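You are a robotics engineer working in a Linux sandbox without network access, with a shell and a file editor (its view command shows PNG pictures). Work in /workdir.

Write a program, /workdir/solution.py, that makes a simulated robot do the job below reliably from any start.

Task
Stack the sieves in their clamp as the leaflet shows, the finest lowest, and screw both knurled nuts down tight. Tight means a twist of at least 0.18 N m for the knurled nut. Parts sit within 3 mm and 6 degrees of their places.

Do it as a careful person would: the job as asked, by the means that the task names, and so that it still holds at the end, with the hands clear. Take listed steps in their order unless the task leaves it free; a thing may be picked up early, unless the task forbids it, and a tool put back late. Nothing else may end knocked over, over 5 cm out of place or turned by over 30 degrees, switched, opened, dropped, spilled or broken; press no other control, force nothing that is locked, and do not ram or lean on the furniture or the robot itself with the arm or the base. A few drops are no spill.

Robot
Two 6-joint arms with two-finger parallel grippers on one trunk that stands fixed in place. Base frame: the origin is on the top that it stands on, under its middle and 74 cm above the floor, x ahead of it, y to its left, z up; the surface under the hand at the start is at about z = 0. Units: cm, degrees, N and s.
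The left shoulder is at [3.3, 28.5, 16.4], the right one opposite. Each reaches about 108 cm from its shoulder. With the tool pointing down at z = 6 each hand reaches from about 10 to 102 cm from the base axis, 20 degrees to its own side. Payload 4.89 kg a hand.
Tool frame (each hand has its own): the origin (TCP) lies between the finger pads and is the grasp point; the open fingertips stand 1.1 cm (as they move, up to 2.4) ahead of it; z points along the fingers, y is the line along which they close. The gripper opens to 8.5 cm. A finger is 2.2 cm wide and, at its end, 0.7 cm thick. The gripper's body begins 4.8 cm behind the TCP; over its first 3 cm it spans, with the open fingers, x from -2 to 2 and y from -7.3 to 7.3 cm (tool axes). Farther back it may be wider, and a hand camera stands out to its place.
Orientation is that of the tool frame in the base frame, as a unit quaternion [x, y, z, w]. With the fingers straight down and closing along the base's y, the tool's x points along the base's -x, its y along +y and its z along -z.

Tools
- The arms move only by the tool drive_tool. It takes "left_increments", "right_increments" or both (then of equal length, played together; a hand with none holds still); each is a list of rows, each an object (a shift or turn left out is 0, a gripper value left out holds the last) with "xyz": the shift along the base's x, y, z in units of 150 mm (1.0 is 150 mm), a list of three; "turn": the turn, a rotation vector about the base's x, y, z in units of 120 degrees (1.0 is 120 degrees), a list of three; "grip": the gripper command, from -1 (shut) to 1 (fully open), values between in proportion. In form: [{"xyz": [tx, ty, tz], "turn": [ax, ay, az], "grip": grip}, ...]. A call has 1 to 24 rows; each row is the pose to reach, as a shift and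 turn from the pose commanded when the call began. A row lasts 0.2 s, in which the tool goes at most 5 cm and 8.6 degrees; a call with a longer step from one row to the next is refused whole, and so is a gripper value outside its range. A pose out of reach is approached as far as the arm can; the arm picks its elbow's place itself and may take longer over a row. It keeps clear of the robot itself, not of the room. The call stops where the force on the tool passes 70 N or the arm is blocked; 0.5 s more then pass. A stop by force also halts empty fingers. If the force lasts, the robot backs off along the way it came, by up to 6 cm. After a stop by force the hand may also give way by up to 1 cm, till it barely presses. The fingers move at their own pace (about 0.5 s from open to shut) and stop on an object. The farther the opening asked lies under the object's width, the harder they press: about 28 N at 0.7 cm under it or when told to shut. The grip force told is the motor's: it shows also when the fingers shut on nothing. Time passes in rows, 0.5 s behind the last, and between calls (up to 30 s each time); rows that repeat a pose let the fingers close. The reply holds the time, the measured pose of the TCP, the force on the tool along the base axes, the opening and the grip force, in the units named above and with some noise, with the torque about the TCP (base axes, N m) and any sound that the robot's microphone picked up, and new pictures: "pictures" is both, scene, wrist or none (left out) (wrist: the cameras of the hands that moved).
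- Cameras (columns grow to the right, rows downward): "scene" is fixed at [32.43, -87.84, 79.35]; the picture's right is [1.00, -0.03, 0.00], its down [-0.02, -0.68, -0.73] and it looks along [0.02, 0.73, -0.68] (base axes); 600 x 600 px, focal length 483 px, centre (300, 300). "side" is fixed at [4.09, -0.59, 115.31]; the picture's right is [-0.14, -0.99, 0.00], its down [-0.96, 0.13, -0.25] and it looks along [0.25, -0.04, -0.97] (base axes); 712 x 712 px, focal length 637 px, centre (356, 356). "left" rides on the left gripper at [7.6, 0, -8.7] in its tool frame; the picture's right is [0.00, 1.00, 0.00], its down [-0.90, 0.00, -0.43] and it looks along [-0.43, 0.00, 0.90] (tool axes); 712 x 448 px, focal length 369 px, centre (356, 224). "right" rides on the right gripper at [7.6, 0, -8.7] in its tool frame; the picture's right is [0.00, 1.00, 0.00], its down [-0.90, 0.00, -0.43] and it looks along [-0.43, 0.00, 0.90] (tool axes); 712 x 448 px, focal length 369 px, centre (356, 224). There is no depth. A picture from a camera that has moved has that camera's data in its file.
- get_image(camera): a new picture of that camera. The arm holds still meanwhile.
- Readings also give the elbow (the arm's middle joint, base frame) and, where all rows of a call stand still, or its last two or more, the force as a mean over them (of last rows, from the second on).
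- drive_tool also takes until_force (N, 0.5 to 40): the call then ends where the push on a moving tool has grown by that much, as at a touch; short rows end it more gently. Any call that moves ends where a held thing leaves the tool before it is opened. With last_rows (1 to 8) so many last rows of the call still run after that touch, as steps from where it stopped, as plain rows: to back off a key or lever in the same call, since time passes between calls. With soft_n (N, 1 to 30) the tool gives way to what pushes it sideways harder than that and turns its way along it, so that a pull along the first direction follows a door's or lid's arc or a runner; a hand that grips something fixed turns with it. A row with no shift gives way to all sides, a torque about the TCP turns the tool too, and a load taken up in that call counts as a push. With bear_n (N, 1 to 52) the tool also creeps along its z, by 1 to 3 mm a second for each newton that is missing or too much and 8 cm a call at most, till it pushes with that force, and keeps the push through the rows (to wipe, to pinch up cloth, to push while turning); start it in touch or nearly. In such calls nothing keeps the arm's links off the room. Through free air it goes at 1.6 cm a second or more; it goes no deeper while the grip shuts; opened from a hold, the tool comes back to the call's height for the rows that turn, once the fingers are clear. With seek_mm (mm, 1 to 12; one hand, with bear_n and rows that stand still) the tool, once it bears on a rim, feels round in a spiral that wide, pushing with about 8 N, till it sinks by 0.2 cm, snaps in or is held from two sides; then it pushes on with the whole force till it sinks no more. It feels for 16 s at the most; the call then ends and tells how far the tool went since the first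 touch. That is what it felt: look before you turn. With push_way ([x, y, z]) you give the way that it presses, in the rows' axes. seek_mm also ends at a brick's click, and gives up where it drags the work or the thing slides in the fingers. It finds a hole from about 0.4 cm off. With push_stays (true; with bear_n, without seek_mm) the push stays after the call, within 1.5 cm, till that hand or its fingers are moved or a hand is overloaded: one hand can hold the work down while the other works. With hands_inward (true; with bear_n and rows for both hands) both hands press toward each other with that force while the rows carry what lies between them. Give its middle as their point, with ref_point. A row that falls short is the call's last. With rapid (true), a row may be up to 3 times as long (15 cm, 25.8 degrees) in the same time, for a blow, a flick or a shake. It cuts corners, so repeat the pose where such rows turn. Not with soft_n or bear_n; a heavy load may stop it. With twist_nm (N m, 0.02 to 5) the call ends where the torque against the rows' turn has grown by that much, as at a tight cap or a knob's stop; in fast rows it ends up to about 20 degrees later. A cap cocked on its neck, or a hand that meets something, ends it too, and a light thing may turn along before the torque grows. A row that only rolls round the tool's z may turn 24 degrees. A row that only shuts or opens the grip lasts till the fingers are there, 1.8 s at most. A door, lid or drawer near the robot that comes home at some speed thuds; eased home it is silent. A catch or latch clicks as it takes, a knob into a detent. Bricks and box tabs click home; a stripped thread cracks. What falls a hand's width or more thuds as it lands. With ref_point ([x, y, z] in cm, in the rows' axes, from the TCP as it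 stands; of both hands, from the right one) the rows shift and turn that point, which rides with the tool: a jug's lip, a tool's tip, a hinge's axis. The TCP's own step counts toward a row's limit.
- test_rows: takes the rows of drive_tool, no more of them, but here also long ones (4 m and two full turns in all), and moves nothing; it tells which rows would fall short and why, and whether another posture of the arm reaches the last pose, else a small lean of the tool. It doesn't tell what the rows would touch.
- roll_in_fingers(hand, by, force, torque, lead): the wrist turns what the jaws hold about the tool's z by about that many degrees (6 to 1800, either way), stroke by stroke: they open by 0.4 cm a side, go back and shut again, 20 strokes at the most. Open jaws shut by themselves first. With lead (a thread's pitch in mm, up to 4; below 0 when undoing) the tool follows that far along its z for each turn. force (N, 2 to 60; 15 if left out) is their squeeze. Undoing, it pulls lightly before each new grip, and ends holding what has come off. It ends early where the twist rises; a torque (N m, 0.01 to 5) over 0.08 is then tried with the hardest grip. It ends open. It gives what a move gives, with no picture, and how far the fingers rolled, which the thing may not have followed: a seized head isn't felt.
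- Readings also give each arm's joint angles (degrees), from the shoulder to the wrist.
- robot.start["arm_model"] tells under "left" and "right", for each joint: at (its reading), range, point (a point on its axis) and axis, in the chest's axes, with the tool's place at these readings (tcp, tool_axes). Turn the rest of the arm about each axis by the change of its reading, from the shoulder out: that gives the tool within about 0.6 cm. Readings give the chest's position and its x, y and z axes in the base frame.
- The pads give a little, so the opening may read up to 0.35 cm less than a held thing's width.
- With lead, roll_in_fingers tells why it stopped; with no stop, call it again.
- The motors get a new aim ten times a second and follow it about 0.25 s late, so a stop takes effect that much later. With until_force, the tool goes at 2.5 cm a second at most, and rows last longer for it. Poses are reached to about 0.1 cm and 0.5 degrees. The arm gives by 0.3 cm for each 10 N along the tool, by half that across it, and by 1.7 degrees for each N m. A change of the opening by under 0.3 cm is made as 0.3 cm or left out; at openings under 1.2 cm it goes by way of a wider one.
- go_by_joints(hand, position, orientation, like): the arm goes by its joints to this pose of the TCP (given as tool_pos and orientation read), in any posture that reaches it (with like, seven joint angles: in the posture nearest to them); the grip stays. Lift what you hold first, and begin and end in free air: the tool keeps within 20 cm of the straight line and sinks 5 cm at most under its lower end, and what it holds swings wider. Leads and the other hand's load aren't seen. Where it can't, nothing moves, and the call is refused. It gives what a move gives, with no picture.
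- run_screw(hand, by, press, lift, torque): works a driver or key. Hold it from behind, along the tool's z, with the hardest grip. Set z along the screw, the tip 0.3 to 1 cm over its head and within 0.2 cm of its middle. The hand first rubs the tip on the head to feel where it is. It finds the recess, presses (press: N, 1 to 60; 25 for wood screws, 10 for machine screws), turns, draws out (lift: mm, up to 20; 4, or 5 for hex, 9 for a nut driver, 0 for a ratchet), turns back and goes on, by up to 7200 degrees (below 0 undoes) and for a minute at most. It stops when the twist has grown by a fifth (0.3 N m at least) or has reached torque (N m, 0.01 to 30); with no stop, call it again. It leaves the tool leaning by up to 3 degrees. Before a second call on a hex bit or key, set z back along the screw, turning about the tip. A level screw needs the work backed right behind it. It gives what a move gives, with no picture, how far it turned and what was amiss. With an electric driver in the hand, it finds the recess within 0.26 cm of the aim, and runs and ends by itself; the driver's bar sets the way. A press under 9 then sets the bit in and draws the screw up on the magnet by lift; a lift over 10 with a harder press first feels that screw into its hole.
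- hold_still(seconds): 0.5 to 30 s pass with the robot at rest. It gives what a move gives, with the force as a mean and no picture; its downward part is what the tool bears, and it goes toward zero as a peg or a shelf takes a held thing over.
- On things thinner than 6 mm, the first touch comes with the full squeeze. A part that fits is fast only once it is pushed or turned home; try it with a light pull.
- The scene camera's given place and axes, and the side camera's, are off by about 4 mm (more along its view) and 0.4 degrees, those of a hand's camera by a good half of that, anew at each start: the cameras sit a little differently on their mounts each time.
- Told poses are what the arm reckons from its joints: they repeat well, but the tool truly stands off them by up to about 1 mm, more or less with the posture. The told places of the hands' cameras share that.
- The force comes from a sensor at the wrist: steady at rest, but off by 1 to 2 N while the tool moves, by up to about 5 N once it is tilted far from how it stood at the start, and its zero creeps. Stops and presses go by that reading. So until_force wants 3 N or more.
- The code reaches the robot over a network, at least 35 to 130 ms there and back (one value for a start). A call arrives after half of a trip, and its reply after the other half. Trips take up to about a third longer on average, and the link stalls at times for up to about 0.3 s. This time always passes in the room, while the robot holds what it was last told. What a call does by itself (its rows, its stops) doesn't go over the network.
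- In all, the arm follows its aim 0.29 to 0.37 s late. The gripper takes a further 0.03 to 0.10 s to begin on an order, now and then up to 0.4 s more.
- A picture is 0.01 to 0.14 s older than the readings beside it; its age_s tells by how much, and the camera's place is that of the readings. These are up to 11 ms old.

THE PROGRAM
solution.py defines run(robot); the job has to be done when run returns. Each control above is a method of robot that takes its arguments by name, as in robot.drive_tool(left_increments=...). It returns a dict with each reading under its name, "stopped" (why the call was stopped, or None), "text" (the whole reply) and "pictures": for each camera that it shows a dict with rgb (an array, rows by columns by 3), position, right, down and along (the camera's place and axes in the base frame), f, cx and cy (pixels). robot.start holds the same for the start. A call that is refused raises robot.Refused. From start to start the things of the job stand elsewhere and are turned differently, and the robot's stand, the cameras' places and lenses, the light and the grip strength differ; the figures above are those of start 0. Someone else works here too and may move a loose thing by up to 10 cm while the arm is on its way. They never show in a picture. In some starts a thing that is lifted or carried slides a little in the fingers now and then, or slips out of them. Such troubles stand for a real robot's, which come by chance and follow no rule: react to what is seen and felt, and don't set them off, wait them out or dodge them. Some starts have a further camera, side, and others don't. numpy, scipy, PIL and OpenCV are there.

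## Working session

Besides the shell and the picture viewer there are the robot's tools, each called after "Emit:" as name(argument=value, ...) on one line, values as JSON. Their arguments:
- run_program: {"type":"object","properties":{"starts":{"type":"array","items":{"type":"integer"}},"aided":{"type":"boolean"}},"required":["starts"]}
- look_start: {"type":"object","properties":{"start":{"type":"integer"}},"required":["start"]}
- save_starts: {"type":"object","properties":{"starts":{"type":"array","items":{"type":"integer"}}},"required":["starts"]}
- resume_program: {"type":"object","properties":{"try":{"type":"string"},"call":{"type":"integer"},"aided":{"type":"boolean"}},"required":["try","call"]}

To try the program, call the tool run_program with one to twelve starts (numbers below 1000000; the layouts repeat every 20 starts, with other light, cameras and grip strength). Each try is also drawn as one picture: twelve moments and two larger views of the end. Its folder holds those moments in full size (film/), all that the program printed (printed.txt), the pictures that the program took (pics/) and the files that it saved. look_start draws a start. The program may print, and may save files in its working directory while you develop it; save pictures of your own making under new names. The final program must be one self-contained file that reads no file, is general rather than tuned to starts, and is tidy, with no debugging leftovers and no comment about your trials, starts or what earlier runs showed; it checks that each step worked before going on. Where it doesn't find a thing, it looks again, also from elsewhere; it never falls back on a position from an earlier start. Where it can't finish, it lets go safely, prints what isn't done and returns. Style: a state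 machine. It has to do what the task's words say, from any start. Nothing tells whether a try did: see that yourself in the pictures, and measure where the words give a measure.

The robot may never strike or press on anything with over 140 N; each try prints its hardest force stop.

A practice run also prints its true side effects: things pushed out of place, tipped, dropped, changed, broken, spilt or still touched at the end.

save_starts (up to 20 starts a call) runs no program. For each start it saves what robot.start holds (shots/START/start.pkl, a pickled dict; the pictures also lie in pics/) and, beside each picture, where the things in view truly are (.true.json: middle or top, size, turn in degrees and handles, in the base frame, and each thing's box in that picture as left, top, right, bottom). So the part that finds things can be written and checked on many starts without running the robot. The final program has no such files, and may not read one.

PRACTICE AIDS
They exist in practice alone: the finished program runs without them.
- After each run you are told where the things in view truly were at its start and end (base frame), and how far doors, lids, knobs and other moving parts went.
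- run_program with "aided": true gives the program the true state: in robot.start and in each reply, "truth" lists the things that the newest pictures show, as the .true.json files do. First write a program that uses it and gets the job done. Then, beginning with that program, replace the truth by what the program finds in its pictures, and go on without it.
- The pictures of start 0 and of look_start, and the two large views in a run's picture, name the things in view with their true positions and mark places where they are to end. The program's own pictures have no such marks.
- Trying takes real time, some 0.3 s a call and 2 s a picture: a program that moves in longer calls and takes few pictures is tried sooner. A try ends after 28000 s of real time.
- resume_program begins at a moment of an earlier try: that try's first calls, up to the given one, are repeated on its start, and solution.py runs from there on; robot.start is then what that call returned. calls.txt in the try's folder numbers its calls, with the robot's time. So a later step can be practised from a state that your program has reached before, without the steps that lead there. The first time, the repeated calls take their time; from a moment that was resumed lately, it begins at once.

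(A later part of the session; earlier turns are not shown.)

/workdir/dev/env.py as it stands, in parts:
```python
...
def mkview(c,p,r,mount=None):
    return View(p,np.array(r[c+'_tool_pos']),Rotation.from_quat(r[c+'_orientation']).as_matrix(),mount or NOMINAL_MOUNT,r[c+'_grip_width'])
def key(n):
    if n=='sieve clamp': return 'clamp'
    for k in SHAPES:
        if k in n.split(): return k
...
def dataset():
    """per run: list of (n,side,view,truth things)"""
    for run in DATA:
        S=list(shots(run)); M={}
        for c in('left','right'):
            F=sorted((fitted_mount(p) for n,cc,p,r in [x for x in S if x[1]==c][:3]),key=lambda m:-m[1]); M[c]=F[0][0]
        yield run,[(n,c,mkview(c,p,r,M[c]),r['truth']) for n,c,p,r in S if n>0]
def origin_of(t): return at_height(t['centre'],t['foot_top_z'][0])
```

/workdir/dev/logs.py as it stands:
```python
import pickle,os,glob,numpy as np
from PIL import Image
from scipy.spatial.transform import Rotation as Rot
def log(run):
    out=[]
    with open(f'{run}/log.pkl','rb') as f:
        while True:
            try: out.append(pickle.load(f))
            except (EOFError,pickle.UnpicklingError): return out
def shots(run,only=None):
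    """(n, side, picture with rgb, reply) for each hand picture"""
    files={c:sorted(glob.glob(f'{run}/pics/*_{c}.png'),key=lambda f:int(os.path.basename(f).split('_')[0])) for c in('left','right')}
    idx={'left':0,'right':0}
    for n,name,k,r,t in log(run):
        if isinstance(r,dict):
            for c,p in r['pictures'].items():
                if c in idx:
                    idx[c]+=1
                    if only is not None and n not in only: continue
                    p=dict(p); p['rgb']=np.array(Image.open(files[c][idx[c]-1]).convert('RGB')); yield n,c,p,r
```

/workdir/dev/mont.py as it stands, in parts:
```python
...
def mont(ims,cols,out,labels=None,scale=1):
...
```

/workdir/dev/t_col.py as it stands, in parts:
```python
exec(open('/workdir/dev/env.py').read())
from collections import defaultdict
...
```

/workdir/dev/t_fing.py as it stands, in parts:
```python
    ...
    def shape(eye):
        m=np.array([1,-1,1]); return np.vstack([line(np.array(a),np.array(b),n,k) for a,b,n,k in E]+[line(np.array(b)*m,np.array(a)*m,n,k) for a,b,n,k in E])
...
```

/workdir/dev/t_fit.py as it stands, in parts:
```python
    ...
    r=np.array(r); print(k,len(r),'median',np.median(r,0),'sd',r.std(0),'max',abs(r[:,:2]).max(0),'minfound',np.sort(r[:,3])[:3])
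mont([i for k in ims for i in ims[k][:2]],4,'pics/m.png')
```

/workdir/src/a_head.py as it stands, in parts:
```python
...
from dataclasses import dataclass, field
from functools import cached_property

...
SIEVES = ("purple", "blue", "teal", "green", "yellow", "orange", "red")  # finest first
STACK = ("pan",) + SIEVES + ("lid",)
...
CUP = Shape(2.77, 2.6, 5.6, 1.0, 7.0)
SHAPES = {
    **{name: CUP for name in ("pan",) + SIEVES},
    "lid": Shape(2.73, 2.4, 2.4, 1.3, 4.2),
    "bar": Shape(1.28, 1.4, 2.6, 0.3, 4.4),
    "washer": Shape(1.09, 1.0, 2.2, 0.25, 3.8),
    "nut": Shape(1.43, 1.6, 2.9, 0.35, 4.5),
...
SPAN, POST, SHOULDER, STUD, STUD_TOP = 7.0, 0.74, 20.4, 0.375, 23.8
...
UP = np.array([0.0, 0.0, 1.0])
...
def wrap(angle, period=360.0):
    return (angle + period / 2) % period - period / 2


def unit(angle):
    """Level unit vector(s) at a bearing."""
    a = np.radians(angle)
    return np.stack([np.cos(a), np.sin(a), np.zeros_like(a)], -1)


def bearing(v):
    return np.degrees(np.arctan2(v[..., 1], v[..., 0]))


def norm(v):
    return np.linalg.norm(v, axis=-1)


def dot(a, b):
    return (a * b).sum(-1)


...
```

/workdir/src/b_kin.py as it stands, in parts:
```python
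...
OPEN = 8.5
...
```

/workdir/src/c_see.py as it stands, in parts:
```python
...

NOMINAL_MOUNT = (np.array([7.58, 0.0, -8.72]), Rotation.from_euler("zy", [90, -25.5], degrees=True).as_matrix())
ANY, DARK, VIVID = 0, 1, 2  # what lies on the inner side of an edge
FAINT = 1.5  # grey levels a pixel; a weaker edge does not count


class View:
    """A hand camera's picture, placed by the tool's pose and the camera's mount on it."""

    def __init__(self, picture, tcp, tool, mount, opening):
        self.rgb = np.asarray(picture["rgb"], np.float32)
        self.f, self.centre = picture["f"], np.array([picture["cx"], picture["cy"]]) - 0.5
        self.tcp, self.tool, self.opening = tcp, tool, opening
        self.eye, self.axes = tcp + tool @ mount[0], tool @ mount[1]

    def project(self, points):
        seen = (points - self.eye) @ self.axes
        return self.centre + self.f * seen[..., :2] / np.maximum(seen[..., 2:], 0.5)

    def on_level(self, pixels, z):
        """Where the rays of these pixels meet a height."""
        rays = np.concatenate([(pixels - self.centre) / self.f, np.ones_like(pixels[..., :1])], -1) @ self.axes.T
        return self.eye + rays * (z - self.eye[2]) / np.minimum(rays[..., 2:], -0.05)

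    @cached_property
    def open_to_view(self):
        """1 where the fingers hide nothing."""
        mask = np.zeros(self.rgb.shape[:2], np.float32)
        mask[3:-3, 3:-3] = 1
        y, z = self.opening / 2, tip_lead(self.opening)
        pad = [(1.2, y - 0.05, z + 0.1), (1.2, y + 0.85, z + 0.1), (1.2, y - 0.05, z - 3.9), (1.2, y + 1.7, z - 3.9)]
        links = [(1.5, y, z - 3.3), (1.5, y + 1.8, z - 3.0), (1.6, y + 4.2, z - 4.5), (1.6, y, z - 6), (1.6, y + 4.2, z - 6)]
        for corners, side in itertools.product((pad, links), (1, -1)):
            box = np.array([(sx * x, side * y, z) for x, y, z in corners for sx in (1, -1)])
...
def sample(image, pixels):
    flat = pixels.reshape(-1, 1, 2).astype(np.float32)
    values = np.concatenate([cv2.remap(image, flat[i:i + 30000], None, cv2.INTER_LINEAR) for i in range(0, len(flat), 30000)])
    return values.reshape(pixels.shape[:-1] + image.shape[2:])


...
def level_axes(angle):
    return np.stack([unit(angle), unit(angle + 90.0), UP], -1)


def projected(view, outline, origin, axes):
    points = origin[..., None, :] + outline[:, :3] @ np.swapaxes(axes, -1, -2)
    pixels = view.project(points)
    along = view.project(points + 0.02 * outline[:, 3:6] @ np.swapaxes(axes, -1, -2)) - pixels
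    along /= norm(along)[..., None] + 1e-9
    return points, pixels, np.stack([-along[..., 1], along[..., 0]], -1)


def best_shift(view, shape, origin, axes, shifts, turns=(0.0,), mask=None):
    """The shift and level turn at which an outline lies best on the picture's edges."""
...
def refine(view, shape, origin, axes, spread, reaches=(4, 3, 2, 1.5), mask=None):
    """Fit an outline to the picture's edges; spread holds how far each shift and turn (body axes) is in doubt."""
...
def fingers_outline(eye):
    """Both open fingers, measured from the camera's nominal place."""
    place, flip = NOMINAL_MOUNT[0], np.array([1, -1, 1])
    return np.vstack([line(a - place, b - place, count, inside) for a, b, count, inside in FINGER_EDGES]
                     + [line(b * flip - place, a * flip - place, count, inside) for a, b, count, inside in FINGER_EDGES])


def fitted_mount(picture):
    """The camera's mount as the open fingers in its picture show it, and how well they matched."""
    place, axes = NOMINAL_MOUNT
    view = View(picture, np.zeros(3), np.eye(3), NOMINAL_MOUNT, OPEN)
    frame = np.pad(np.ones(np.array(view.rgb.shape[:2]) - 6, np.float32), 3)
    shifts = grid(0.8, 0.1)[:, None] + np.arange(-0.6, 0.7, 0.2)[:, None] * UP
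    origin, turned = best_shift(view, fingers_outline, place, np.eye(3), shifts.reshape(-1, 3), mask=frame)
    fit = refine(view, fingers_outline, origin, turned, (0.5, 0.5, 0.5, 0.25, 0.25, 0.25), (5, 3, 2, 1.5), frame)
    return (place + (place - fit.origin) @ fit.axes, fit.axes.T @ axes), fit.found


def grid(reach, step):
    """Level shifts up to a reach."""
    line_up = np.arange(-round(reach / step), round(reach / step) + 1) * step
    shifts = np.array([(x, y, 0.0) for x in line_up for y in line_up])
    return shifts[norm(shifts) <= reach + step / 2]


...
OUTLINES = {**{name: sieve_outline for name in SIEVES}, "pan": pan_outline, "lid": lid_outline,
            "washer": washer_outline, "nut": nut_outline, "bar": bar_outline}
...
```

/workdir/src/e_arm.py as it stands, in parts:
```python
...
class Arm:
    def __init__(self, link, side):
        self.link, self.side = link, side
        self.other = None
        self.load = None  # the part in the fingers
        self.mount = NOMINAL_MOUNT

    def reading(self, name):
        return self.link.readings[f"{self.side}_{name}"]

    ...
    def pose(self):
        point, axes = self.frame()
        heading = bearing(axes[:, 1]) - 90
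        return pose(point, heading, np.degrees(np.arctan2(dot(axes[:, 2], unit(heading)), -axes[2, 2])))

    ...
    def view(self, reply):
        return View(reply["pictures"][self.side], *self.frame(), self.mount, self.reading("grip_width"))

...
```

```bash
cd /workdir; python3 - <<'EOF'
s=open('src/c_see.py').read()
a=s.index('NOMINAL_MOUNT = '); b=s.index('    def project(self')
s=s[:a]+'''ANY, DARK, VIVID = 0, 1, 2  # what lies on the inner side of an edge
FAINT = 1.5  # grey levels a pixel; a weaker edge does not count


@dataclass(frozen=True)
class Camera:
    """A hand camera's place and axes in the tool frame, and the colour that the table has for it."""
    place: np.ndarray
    axes: np.ndarray
    table: np.ndarray


NOMINAL = Camera(np.array([7.58, 0.0, -8.72]), Rotation.from_euler("zy", [90, -25.5], degrees=True).as_matrix(),
                 np.full(3, 150.0))


class View:
    """A hand camera's picture, placed by the tool's pose."""

    def __init__(self, picture, camera, tcp, tool, opening):
        self.rgb = np.asarray(picture["rgb"], np.float32)
        self.f, self.centre = picture["f"], np.array([picture["cx"], picture["cy"]]) - 0.5
        self.camera, self.tcp, self.tool, self.opening = camera, tcp, tool, opening
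        self.eye, self.axes = tcp + tool @ camera.place, tool @ camera.axes

'''+s[b:]
a=s.index('    @cached_property\n    def balanced'); b=s.index('    @cached_property\n    def slopes')
s=s[:a]+'''    def table_colour(self):
        """The commonest bright colour in the part of the table that the robot works on."""
        rows, columns = np.mgrid[4:self.rgb.shape[0]:6, 4:self.rgb.shape[1]:6]
        spots = self.on_level(np.stack([columns, rows], -1).astype(float), 0)
        inside = (self.open_to_view[rows, columns] > 0) & (abs(spots[..., 0] - 28) < 18) & (abs(spots[..., 1]) < 58)
        colours = self.rgb[rows, columns][inside] + 1
        warmth = colours[:, 0] / colours[:, 2]
        return np.median(colours[(warmth >= np.quantile(warmth, 0.4)) & (warmth <= np.quantile(warmth, 0.8))], 0)

    @cached_property
    def balanced(self):
        """The picture in units of the table's colour."""
        image = cv2.GaussianBlur(self.rgb, (0, 0), 0.7) / self.camera.table.astype(np.float32)
        coarse = image[::6, ::6].reshape(-1, 3)
        table = coarse[(np.ptp(coarse, axis=1) < 0.06 * coarse.mean(1)) & (coarse.mean(1) > 0.5)]
        return image / np.float32(np.median(table) if len(table) > 200 else 1)

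    @cached_property
    def tint(self):
        """Two colour coordinates that shade does not change; the table's are zero."""
        r, g, b = cv2.split(self.balanced)
        return np.dstack([r - g, (r + g - 2 * b) / 3**0.5]) / (r + g + b + 0.15)[..., None]

    def hiding(self, *bodies):
        """The view's mask with the convex hulls of further sets of points blanked."""
        mask = self.open_to_view.copy()
        for points in bodies:
            hull = cv2.convexHull(np.clip(self.project(points), -9999, 9999).astype(np.float32))
            cv2.fillConvexPoly(mask, np.round(hull).astype(np.int32), 0)
        return mask

'''+s[b:]
s=s.replace("place, flip = NOMINAL_MOUNT[0], np.array","place, flip = NOMINAL.place, np.array")
a=s.index('def fitted_mount'); b=s.index('def grid(')
s=s[:a]+'''def fitted_camera(picture, table):
    """The camera's mount as the open fingers in its picture show it, and how well they matched."""
    view = View(picture, NOMINAL, np.zeros(3), np.eye(3), OPEN)
    frame = np.pad(np.ones(np.array(view.rgb.shape[:2]) - 6, np.float32), 3)
    shifts = grid(0.8, 0.1)[:, None] + np.arange(-0.6, 0.7, 0.2)[:, None] * UP
    origin, axes = best_shift(view, fingers_outline, NOMINAL.place, np.eye(3), shifts.reshape(-1, 3), mask=frame)
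    fit = refine(view, fingers_outline, origin, axes, (0.5, 0.5, 0.5, 0.25, 0.25, 0.25), (5, 3, 2, 1.5), frame)
    return Camera(NOMINAL.place + (NOMINAL.place - fit.origin) @ fit.axes, fit.axes.T @ NOMINAL.axes, table), fit.found


'''+s[b:]
open('src/c_see.py','w').write(s)
s=open('src/e_arm.py').read()
s=s.replace("self.mount = NOMINAL_MOUNT","self.camera = NOMINAL").replace('View(reply["pictures"][self.side], *self.frame(), self.mount, self.reading("grip_width"))','View(reply["pictures"][self.side], self.camera, *self.frame(), self.reading("grip_width"))')
open('src/e_arm.py','w').write(s)
s=open('dev/env.py').read()
s=s.replace("return View(p,np.array(r[c+'_tool_pos']),Rotation.from_quat(r[c+'_orientation']).as_matrix(),mount or NOMINAL_MOUNT,r[c+'_grip_width'])","return View(p,mount or NOMINAL,np.array(r[c+'_tool_pos']),Rotation.from_quat(r[c+'_orientation']).as_matrix(),r[c+'_grip_width'])")
s=s.replace("F=sorted((fitted_mount(p) for n,cc,p,r in [x for x in S if x[1]==c][:3]),key=lambda m:-m[1]); M[c]=F[0][0]","n,cc,p,r=[x for x in S if x[1]==c and x[3][c+'_tool_pos'][0]<40 and x[0]>0][0]; M[c]=fitted_camera(p,mkview(c,p,r).table_colour())[0]")
open('dev/env.py','w').write(s)
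EOF
cat > src/d_find.py <<'EOF'
# ---------------------------------------------------------------- finding things

HUES = {"red": 27, "orange": 52, "nut": 74, "yellow": 82, "green": 173, "teal": -136, "blue": -104, "purple": -73}
GREY_HUE = -105  # of bare metal, against the table's colour
BENCH = (np.array([-4.0, -72.0]), np.array([59.0, 60.0]))  # where loose parts can lie
LABEL_HALF, LABEL_HEIGHTS = 29.7, (1.2, 1.35, 1.55, 1.75, 1.9)
CELL = 0.2


def layer(view, name):
    """How much each pixel is of a colour, is bare metal, or is bright."""
    if name == "light":
        return np.log(view.balanced.mean(-1) + 0.05)
    hue = HUES.get(name, GREY_HUE)
    along, aside = (view.tint @ unit(np.float32(angle))[:2] for angle in (hue, hue + 90))
    if name == "grey":
        return np.clip((along - 0.015) / 0.025, 0, 1) * (norm(view.tint) < 0.12)
    least = 0.11 if name in ("blue", "purple", "teal") else 0.06
    return np.clip((along - least) / 0.05, 0, 1) * np.clip(3 - abs(aside) / (0.085 * abs(along) + 0.003), 0, 1)


class Plan:
    """A view laid flat on a patch of the table, for averaging its layers over rings round each place."""

    def __init__(self, view, low, high):
        self.view = view
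        x, y = np.meshgrid(*(np.arange(a - 4.4, b + 4.4, CELL) for a, b in zip(low, high)), indexing="ij")
        self.places = np.dstack([x, y, 0 * x])
        self.inside = (x >= low[0]) & (x <= high[0]) & (y >= low[1]) & (y <= high[1])
        self.level, self.layer = cache(self.level), cache(lambda name: layer(view, name).astype(np.float32))

    def level(self, z):
        pixels = self.view.project(self.places + z * UP).astype(np.float32)
        return pixels, cv2.remap(self.view.open_to_view, pixels, None, cv2.INTER_NEAREST)

    def mean(self, name, z, inner, outer):
        pixels, shown = self.level(z)
        steps = np.arange(-round(outer / CELL), round(outer / CELL) + 1) * CELL
        radius = np.hypot(steps, steps[:, None])
        ring = ((radius >= inner) & (radius <= outer)).astype(np.float32)
        values = cv2.remap(self.layer(name), pixels, None, cv2.INTER_LINEAR) * shown
        total, share = (cv2.filter2D(image, -1, ring / ring.sum()) for image in (values, shown))
        return np.where(share > 0.5, total / np.maximum(share, 0.5), np.nan)

    def likeness(self, kind):
        """From 0 to 1, how much each place looks like this kind of thing."""
        mean = self.mean
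        if kind in SIEVES:
            tests = [mean(kind, 2.6, 2.45, 2.75), 1.5 * (1 - mean(kind, 2.6, 3.4, 4.2))]
        elif kind == "nut":
            tests = [mean(kind, 1.6, 0.6, 1.3), 1.6 - 2 * mean(kind, 1.6, 2.0, 2.7)]
        elif kind == "washer":
            tests = [(mean("light", 1.0, 1.7, 2.2) - mean("light", 1.0, 0.5, 1.0)) / 0.8, 1.5 * (1 - mean("grey", 1.0, 1.7, 2.5))]
        elif kind == "lid":
            tests = [(mean("light", 1.0, 1.8, 2.6) - mean("light", 2.6, 0, 0.9)) / 0.6, mean("grey", 1.0, 1.5, 2.6),
                     1.5 * (1 - mean("grey", 1.0, 3.5, 4.3))]
        elif kind == "pan":
            tests = [mean("grey", 2.6, 0, 2.0), mean("grey", 2.6, 2.2, 2.7), 1.5 * (1 - mean("grey", 2.6, 3.4, 4.2)),
                     2 + (mean("light", 2.6, 0, 0.9) - mean("light", 2.6, 1.8, 2.7)) / 0.35]
        elif kind == "hole":
            tests = [(mean("light", 1.4, 0.7, 1.1) - mean("light", 1.4, 0, 0.3)) / 0.9, mean("grey", 1.4, 0.7, 1.1)]
        else:
            ring = mean("light", 2.6, 2.55, 3.0)
            tests = [(mean("light", 1.6, 0.5, 1.8) - ring) / 0.8, (mean("light", 1.6, 3.7, 4.4) - ring) / 0.8,
                     1.5 * mean("grey", 1.6, 3.7, 4.4)]
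        return np.clip(np.nan_to_num(np.minimum.reduce(tests)), 0, 1) * self.inside + 0.01 * np.nan_to_num(tests[0])

    def seeds(self, kind, count):
        """The likeliest places, well apart."""
        score, seeds = self.likeness(kind), []
        while len(seeds) < count and score.max() > 0.42:
            row, column = np.unravel_index(score.argmax(), score.shape)
            seeds.append((self.places[row, column], min(score.max(), 1.0)))
            cv2.circle(score, (int(column), int(row)), int((4.5 if kind in STACK else 2.3) / CELL), 0, -1)
        return seeds


def fit_on_table(view, shape, origin, angle, reach, turns=(0.0,)):
    origin, axes = best_shift(view, shape, origin, level_axes(angle), grid(reach, 0.15 if reach < 1.3 else 0.25), turns)
    return refine(view, shape, origin, axes, (0.5, 0.5, 0, 0, 0, 3 * (len(turns) > 1)), (3, 2, 1.5))


def sightings(view, plan, kind):
    """Things of this kind standing on the table in a view, as pairs of fit and merit."""
    if kind == "bar":
        holes = plan.seeds("hole", 14)
        tries = [(fit_on_table(view, bar_outline, (a + b) / 2, bearing(b - a), 0.3, (-1, 0, 1)), min(p, q))
                 for (a, p), (b, q) in itertools.combinations(holes, 2) if abs(norm(a - b) - 2 * SPAN) < 0.6]
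    elif kind == "clamp":
        rings = [(fit_on_table(view, ring_outline, seed, 0.0, 0.6), like) for seed, like in plan.seeds("ring", 2)]
        tries = [(fit_on_table(view, clamp_outline, ring.origin, 0.0, 0.1, np.arange(0, 180, 1.5)), like)
                 for ring, like in rings if ring.found > 0.5]
    else:
        tries = [(fit_on_table(view, OUTLINES[kind], seed, 0.0, 1.8 if kind in STACK else 0.9), like)
                 for seed, like in plan.seeds(kind, 2 if kind in SIEVES else 4)]
    return [(fit, like * fit.found * fit.in_view) for fit, like in tries if fit.found > 0.42 and fit.in_view > 0.5]


def label_bearing(view, kind, origin, axes, mask=None):
    """Which way a sieve's label faces, about its own axis, or None where the view does not show it."""
    angles = np.arange(0.0, 360)
    wall = CUP.radius * unit(angles)[:, None] + np.array(LABEL_HEIGHTS)[:, None] * UP
    pixels = view.project(origin + wall @ axes.T)
    facing = dot((view.eye - origin) @ axes - wall[:, 0], unit(angles)) > 0
    height = norm(pixels[:, -1] - pixels[:, 0])
    depth = abs(dot(pixels[:, -1] - pixels[:, 0], np.gradient(pixels[:, 2], axis=0)[:, ::-1] * [1, -1]))
    weight = facing * (depth > 2.0 * norm(np.gradient(pixels[:, 2], axis=0))) * (height > 2)
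    weight = weight * sample(view.open_to_view if mask is None else mask, pixels).min(1)
    paint = np.median(sample(view.tint, pixels) @ unit(float(HUES[kind]))[:2], axis=1)
    if weight.sum() < 40:
        return None
    paper = 0.06 * np.cos(np.radians(HUES[kind] - GREY_HUE))
    bare = np.clip((paint - paper) / max(np.quantile(paint[weight > 0], 0.92) - paper, 0.15), 0, 1)
    on_label = np.clip(LABEL_HALF + 0.5 - abs(wrap(angles - angles[:, None])), 0, 1)
    misfit = (abs(1 - on_label - bare) * weight).sum(1)
    best = misfit.argmin()
    shown = (on_label[best] * weight).sum()
    return angles[best] if shown > 15 and weight.sum() - shown > 12 and misfit[best] < 0.3 * weight.sum() else None


EOF
sed -i 's/^from functools import cached_property$/from functools import cache, cached_property/' src/a_head.py
cat > dev/t_find.py <<'EOF'
exec(open('/workdir/dev/env.py').read())
from collections import defaultdict
TP=defaultdict(list);FP=defaultdict(list);MISS=defaultdict(list);LAB=[];tt=[]
for run,V in dataset():
    for n,c,v,T in V:
        t0=time.time(); plan=Plan(v,*BENCH); far=v.tcp[2]>33
        for k in list(SHAPES)+['clamp']:
            S=sightings(v,plan,k); TT=[t for t in T if key(t['name'])==k]
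            for f,m in S:
                d=[norm((f.origin-origin_of(t))[:2]) for t in TT]
                if d and min(d)<0.7:
                    TP[k].append(m); t=TT[int(np.argmin(d))]
                    if k in('bar','clamp') and abs(wrap(f.angle-t['yaw'],180))>2: print('angle',k,run,n,f.angle,t['yaw'])
                    if k in SIEVES:
                        b=label_bearing(v,k,f.origin,f.axes)
                        if b is not None: LAB.append((wrap(b-t['yaw']+90),norm(v.eye-f.origin),k,run[-7:],n))
                else: FP[k].append((round(m,2),run[-7:],n,f.origin[:2].round(1).tolist(),round(min(d+[99]),1)))
            for t in TT:
                o=origin_of(t); sh=clamp_outline if k=='clamp' else OUTLINES[k]; ax=level_axes(t['yaw'])
                vis=sample(v.open_to_view,projected(v,sh((v.eye-o)@ax),o,ax)[1]).mean()
                if vis>.97 and not any(norm((f.origin-o)[:2])<.7 for f,m in S): MISS[k].append((run[-7:],n))
        tt.append(time.time()-t0)
for k in TP: print(k,len(TP[k]),np.quantile(TP[k],[0,.1,.5]),'MISS',len(MISS[k]),MISS[k][:5],'FP',len(FP[k]),str(sorted(FP[k],reverse=True)[:3]).replace('np.float64',''))
print('time',np.mean(tt)); L=np.array([l[:2] for l in LAB]); 
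for lo,hi in((0,22),(22,35),(35,99)):
    e=L[(L[:,1]>lo)&(L[:,1]<hi),0]; print('label',lo,hi,len(e),np.quantile(e,[0,.05,.5,.95,1]))
print([l for l in LAB if abs(l[0])>6][:8])
EOF
time python3 dev/t_find.py 2>&1 | sed 's/np.float64//g' | cut -c1-330
```

```text
purple 92 [0.23 0.46 0.68] MISS 1 [('_start8', 14)] FP 0 []
teal 49 [0.3  0.41 0.53] MISS 3 [('_start3', 7), ('_start8', 3), ('_start8', 9)] FP 0 []
yellow 66 [0.24 0.33 0.63] MISS 3 [('_start2', 9), ('_start2', 15), ('_start8', 14)] FP 0 []
red 55 [0.22 0.39 0.63] MISS 8 [('_start3', 7), ('_start3', 9), ('_start8', 9), ('_start8', 14), ('start24', 9)] FP 0 []
washer 207 [0.24 0.81 0.96] MISS 7 [('_start3', 3), ('start25', 9), ('start25', 15), ('start26', 9), ('start26', 16)] FP 101 [((0.54), '_start1', 3, [8.7, -36.8], (38.6)), ((0.52), 'start30', 3, [8.2, -36.7], (28.5)), ((0.51), '_start3', 9, [38.6, -42.2], (12.5))]
nut 195 [0.35 0.59 0.94] MISS 3 [('_start1', 7), ('start25', 4), ('start35', 7)] FP 5 [((0.35), 'start24', 9, [25.3, -18.7], (14.3)), ((0.35), '_start8', 9, [10.7, -32.5], (36.2)), ((0.23), '_start2', 4, [19.8, -25.1], (23.8))]
clamp 92 [0.39 0.49 0.77] MISS 0 [] FP 0 []
pan 67 [0.21 0.47 0.71] MISS 4 [('_start8', 3), ('start25', 8), ('start30', 8), ('start30', 14)] FP 34 [((0.38), 'start35', 5, [49.2, 22.2], (34.4)), ((0.37), 'start57', 8, [20.8, 35.0], (31.2)), ((0.35), 'start25', 3, [24.4, -35.2], (51.4))]
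blue 51 [0.31 0.51 0.71] MISS 0 [] FP 0 []
green 69 [0.23 0.44 0.65] MISS 1 [('start30', 5)] FP 0 []
orange 78 [0.21 0.42 0.68] MISS 0 [] FP 0 []
bar 64 [0.51 0.69 0.93] MISS 0 [] FP 6 [((0.31), 'start25', 14, [34.2, 0.7], (12.8)), ((0.26), 'start24', 9, [38.6, 8.7], (8.1)), ((0.23), 'start57', 10, [32.3, -7.7], (34.2))]
lid 47 [0.43 0.53 0.74] MISS 0 [] FP 48 [((0.43), 'start27', 5, [14.5, 0.9], (23.3)), ((0.41), 'start35', 5, [14.9, 15.0], (21.1)), ((0.41), '_start8', 5, [11.9, -10.3], (20.4))]
time 0.8748187746320452
label 0 22 55 [-173.  -158.1   -1.     3.   174. ]
label 22 35 26 [ -3.    -2.    -1.   127.25 178.  ]
label 35 99 88 [-178.   -137.9     0.     80.55  172.  ]
[((-64.0), (44.99945761226566), 'yellow', '_start1', 9), ((-43.0), (51.17461089577046), 'red', '_start1', 9), ((-65.0), (43.961735949214805), 'yellow', '_start1', 15), ((-48.0), (50.14372110639151), 'red', '_start1', 15), ((-176.0), (60.282057239271246), 'teal', '_start3', 9), ((-172.0), (21.349804405853003), 'teal', '_start3', 
real	2m37.493s
user	2m39.805s
sys	0m2.804s
```

```bash
cd /workdir; cat > dev/t_lab.py <<'EOF'
exec(open('/workdir/dev/env.py').read())
rows=[];good=[];E=[]
for run,V in dataset():
    for n,c,v,T in V:
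        for t in T:
            k=key(t['name'])
            if k not in SIEVES: continue
            o=origin_of(t)
            if norm(v.eye-o)>35: continue
            f=fit_on_table(v,sieve_outline,o,0.,.4)
            if f.in_view<.7: continue
            b=label_bearing(v,k,f.origin,f.axes); e=bearing(v.eye-f.origin); rel=wrap(t['yaw']-90-e)
            err=None if b is None else wrap(b-t['yaw']+90); E.append((rel,np.nan if err is None else err))
            an=e+np.arange(-80,80,.4); P=f.origin+2.77*unit(an)[None]+np.linspace(2.7,.5,60)[:,None,None]*UP
            im=np.ascontiguousarray(np.clip(sample(v.balanced,v.project(P))*150,0,255).astype(np.uint8))
            cv2.putText(im,f'{run[-2:]} {n} rel{rel:.0f} err{err}',(2,10),0,.4,(255,255,255),1)
            (rows if (err is not None and abs(err)>4) or (err is None and abs(rel)<60) else good).append(im)
E=np.array(E); print(len(rows),len(good),np.nanquantile(E[:,1],[0,.05,.5,.95,1]),np.isnan(E[:,1]).sum())
mont(rows[:28]+good[::5][:20],4,'pics/m.png')
EOF
python3 dev/t_lab.py
```

```text
5 70 [-163.   -3.   -1.    3.  178.] 6
```

View /workdir/pics/m.png

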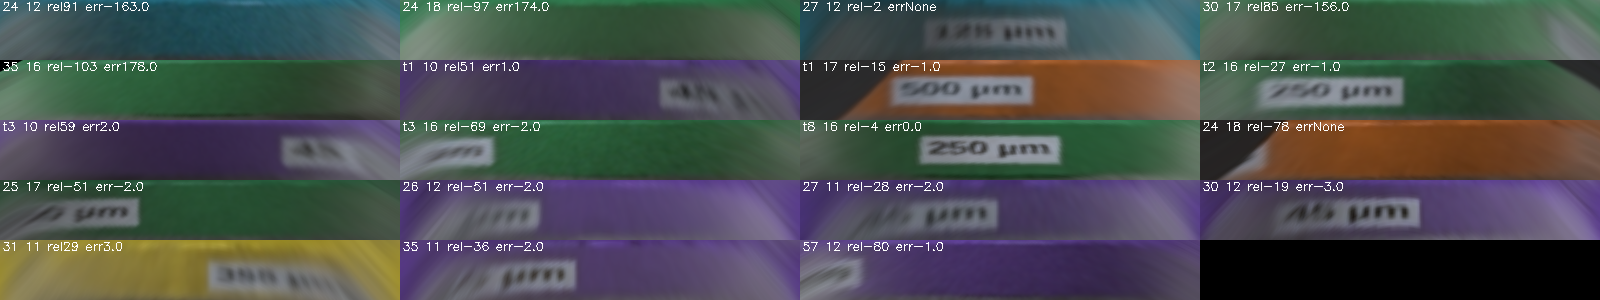

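```bash
cd /workdir; python3 - <<'EOF'
s=open('src/d_find.py').read()
a=s.index('def label_bearing')
s=s[:a]+'''def label_bearing(view, origin, axes):
    """Which way a sieve's label faces, about its own axis, or None where the view does not show it."""
    angles = np.arange(0.0, 360)
    wall = CUP.radius * unit(angles)[:, None] + np.linspace(*LABEL_SPAN, 7)[:, None] * UP
    pixels = view.project(origin + wall @ axes.T)
    sight = (view.eye - origin) @ axes - wall[:, 0]
    shown = (dot(sight, unit(angles)) > 0.14 * norm(sight)) & (sample(view.open_to_view, pixels).min(1) > 0.99)
    white = np.log(np.sort(sample(view.balanced, pixels).min(-1), 1)[:, 3:].mean(1) + 0.1)

    def mean(first, last):
        turns = [np.roll(np.where(shown, white, np.nan), -i) for i in range(first, last + 1)]
        return np.mean(turns, 0)

    rise = np.nan_to_num(np.minimum(mean(1, 2) - mean(-2, -1), 1.3 * (mean(1, 12) - mean(-8, -1))))
    fall = np.nan_to_num(np.minimum(mean(-2, -1) - mean(1, 2), 1.3 * (mean(-12, -1) - mean(1, 8))))
    sharp = np.nan_to_num(abs(mean(1, 1) - mean(-1, -1)))
    ends = np.roll(rise * (1 + sharp), LABEL_HALF) + np.roll(fall * (1 + sharp), -LABEL_HALF)
    return angles[ends.argmax()] if ends.max() > 0.24 else None


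'''
s=s.replace("LABEL_HALF, LABEL_HEIGHTS = 29.7, (1.2, 1.35, 1.55, 1.75, 1.9)","LABEL_HALF, LABEL_SPAN = 28, (1.15, 2.0)  # degrees round the wall, heights on it")
open('src/d_find.py','w').write(s)
EOF
sed -i 's/label_bearing(v,k,/label_bearing(v,/' dev/t_lab.py dev/t_find.py; sed -i 's/+good\[::5\]\[:20\]//; s/abs(err)>4/abs(err)>2.5/' dev/t_lab.py; python3 dev/t_lab.py
```

```text
0 75 [-2. -2.  0.  1.  2.] 11Traceback (most recent call last):
  File "/workdir/dev/t_lab.py", line 19, in <module>
    mont(rows[:28],4,'pics/m.png')
    ~~~~^^^^^^^^^^^^^^^^^^^^^^^^^^
  File "/workdir/dev/mont.py", line 8, in mont
    H=max(i.shape[0] for i in ims);W=max(i.shape[1] for i in ims)
ValueError: max() iterable argument is empty
```

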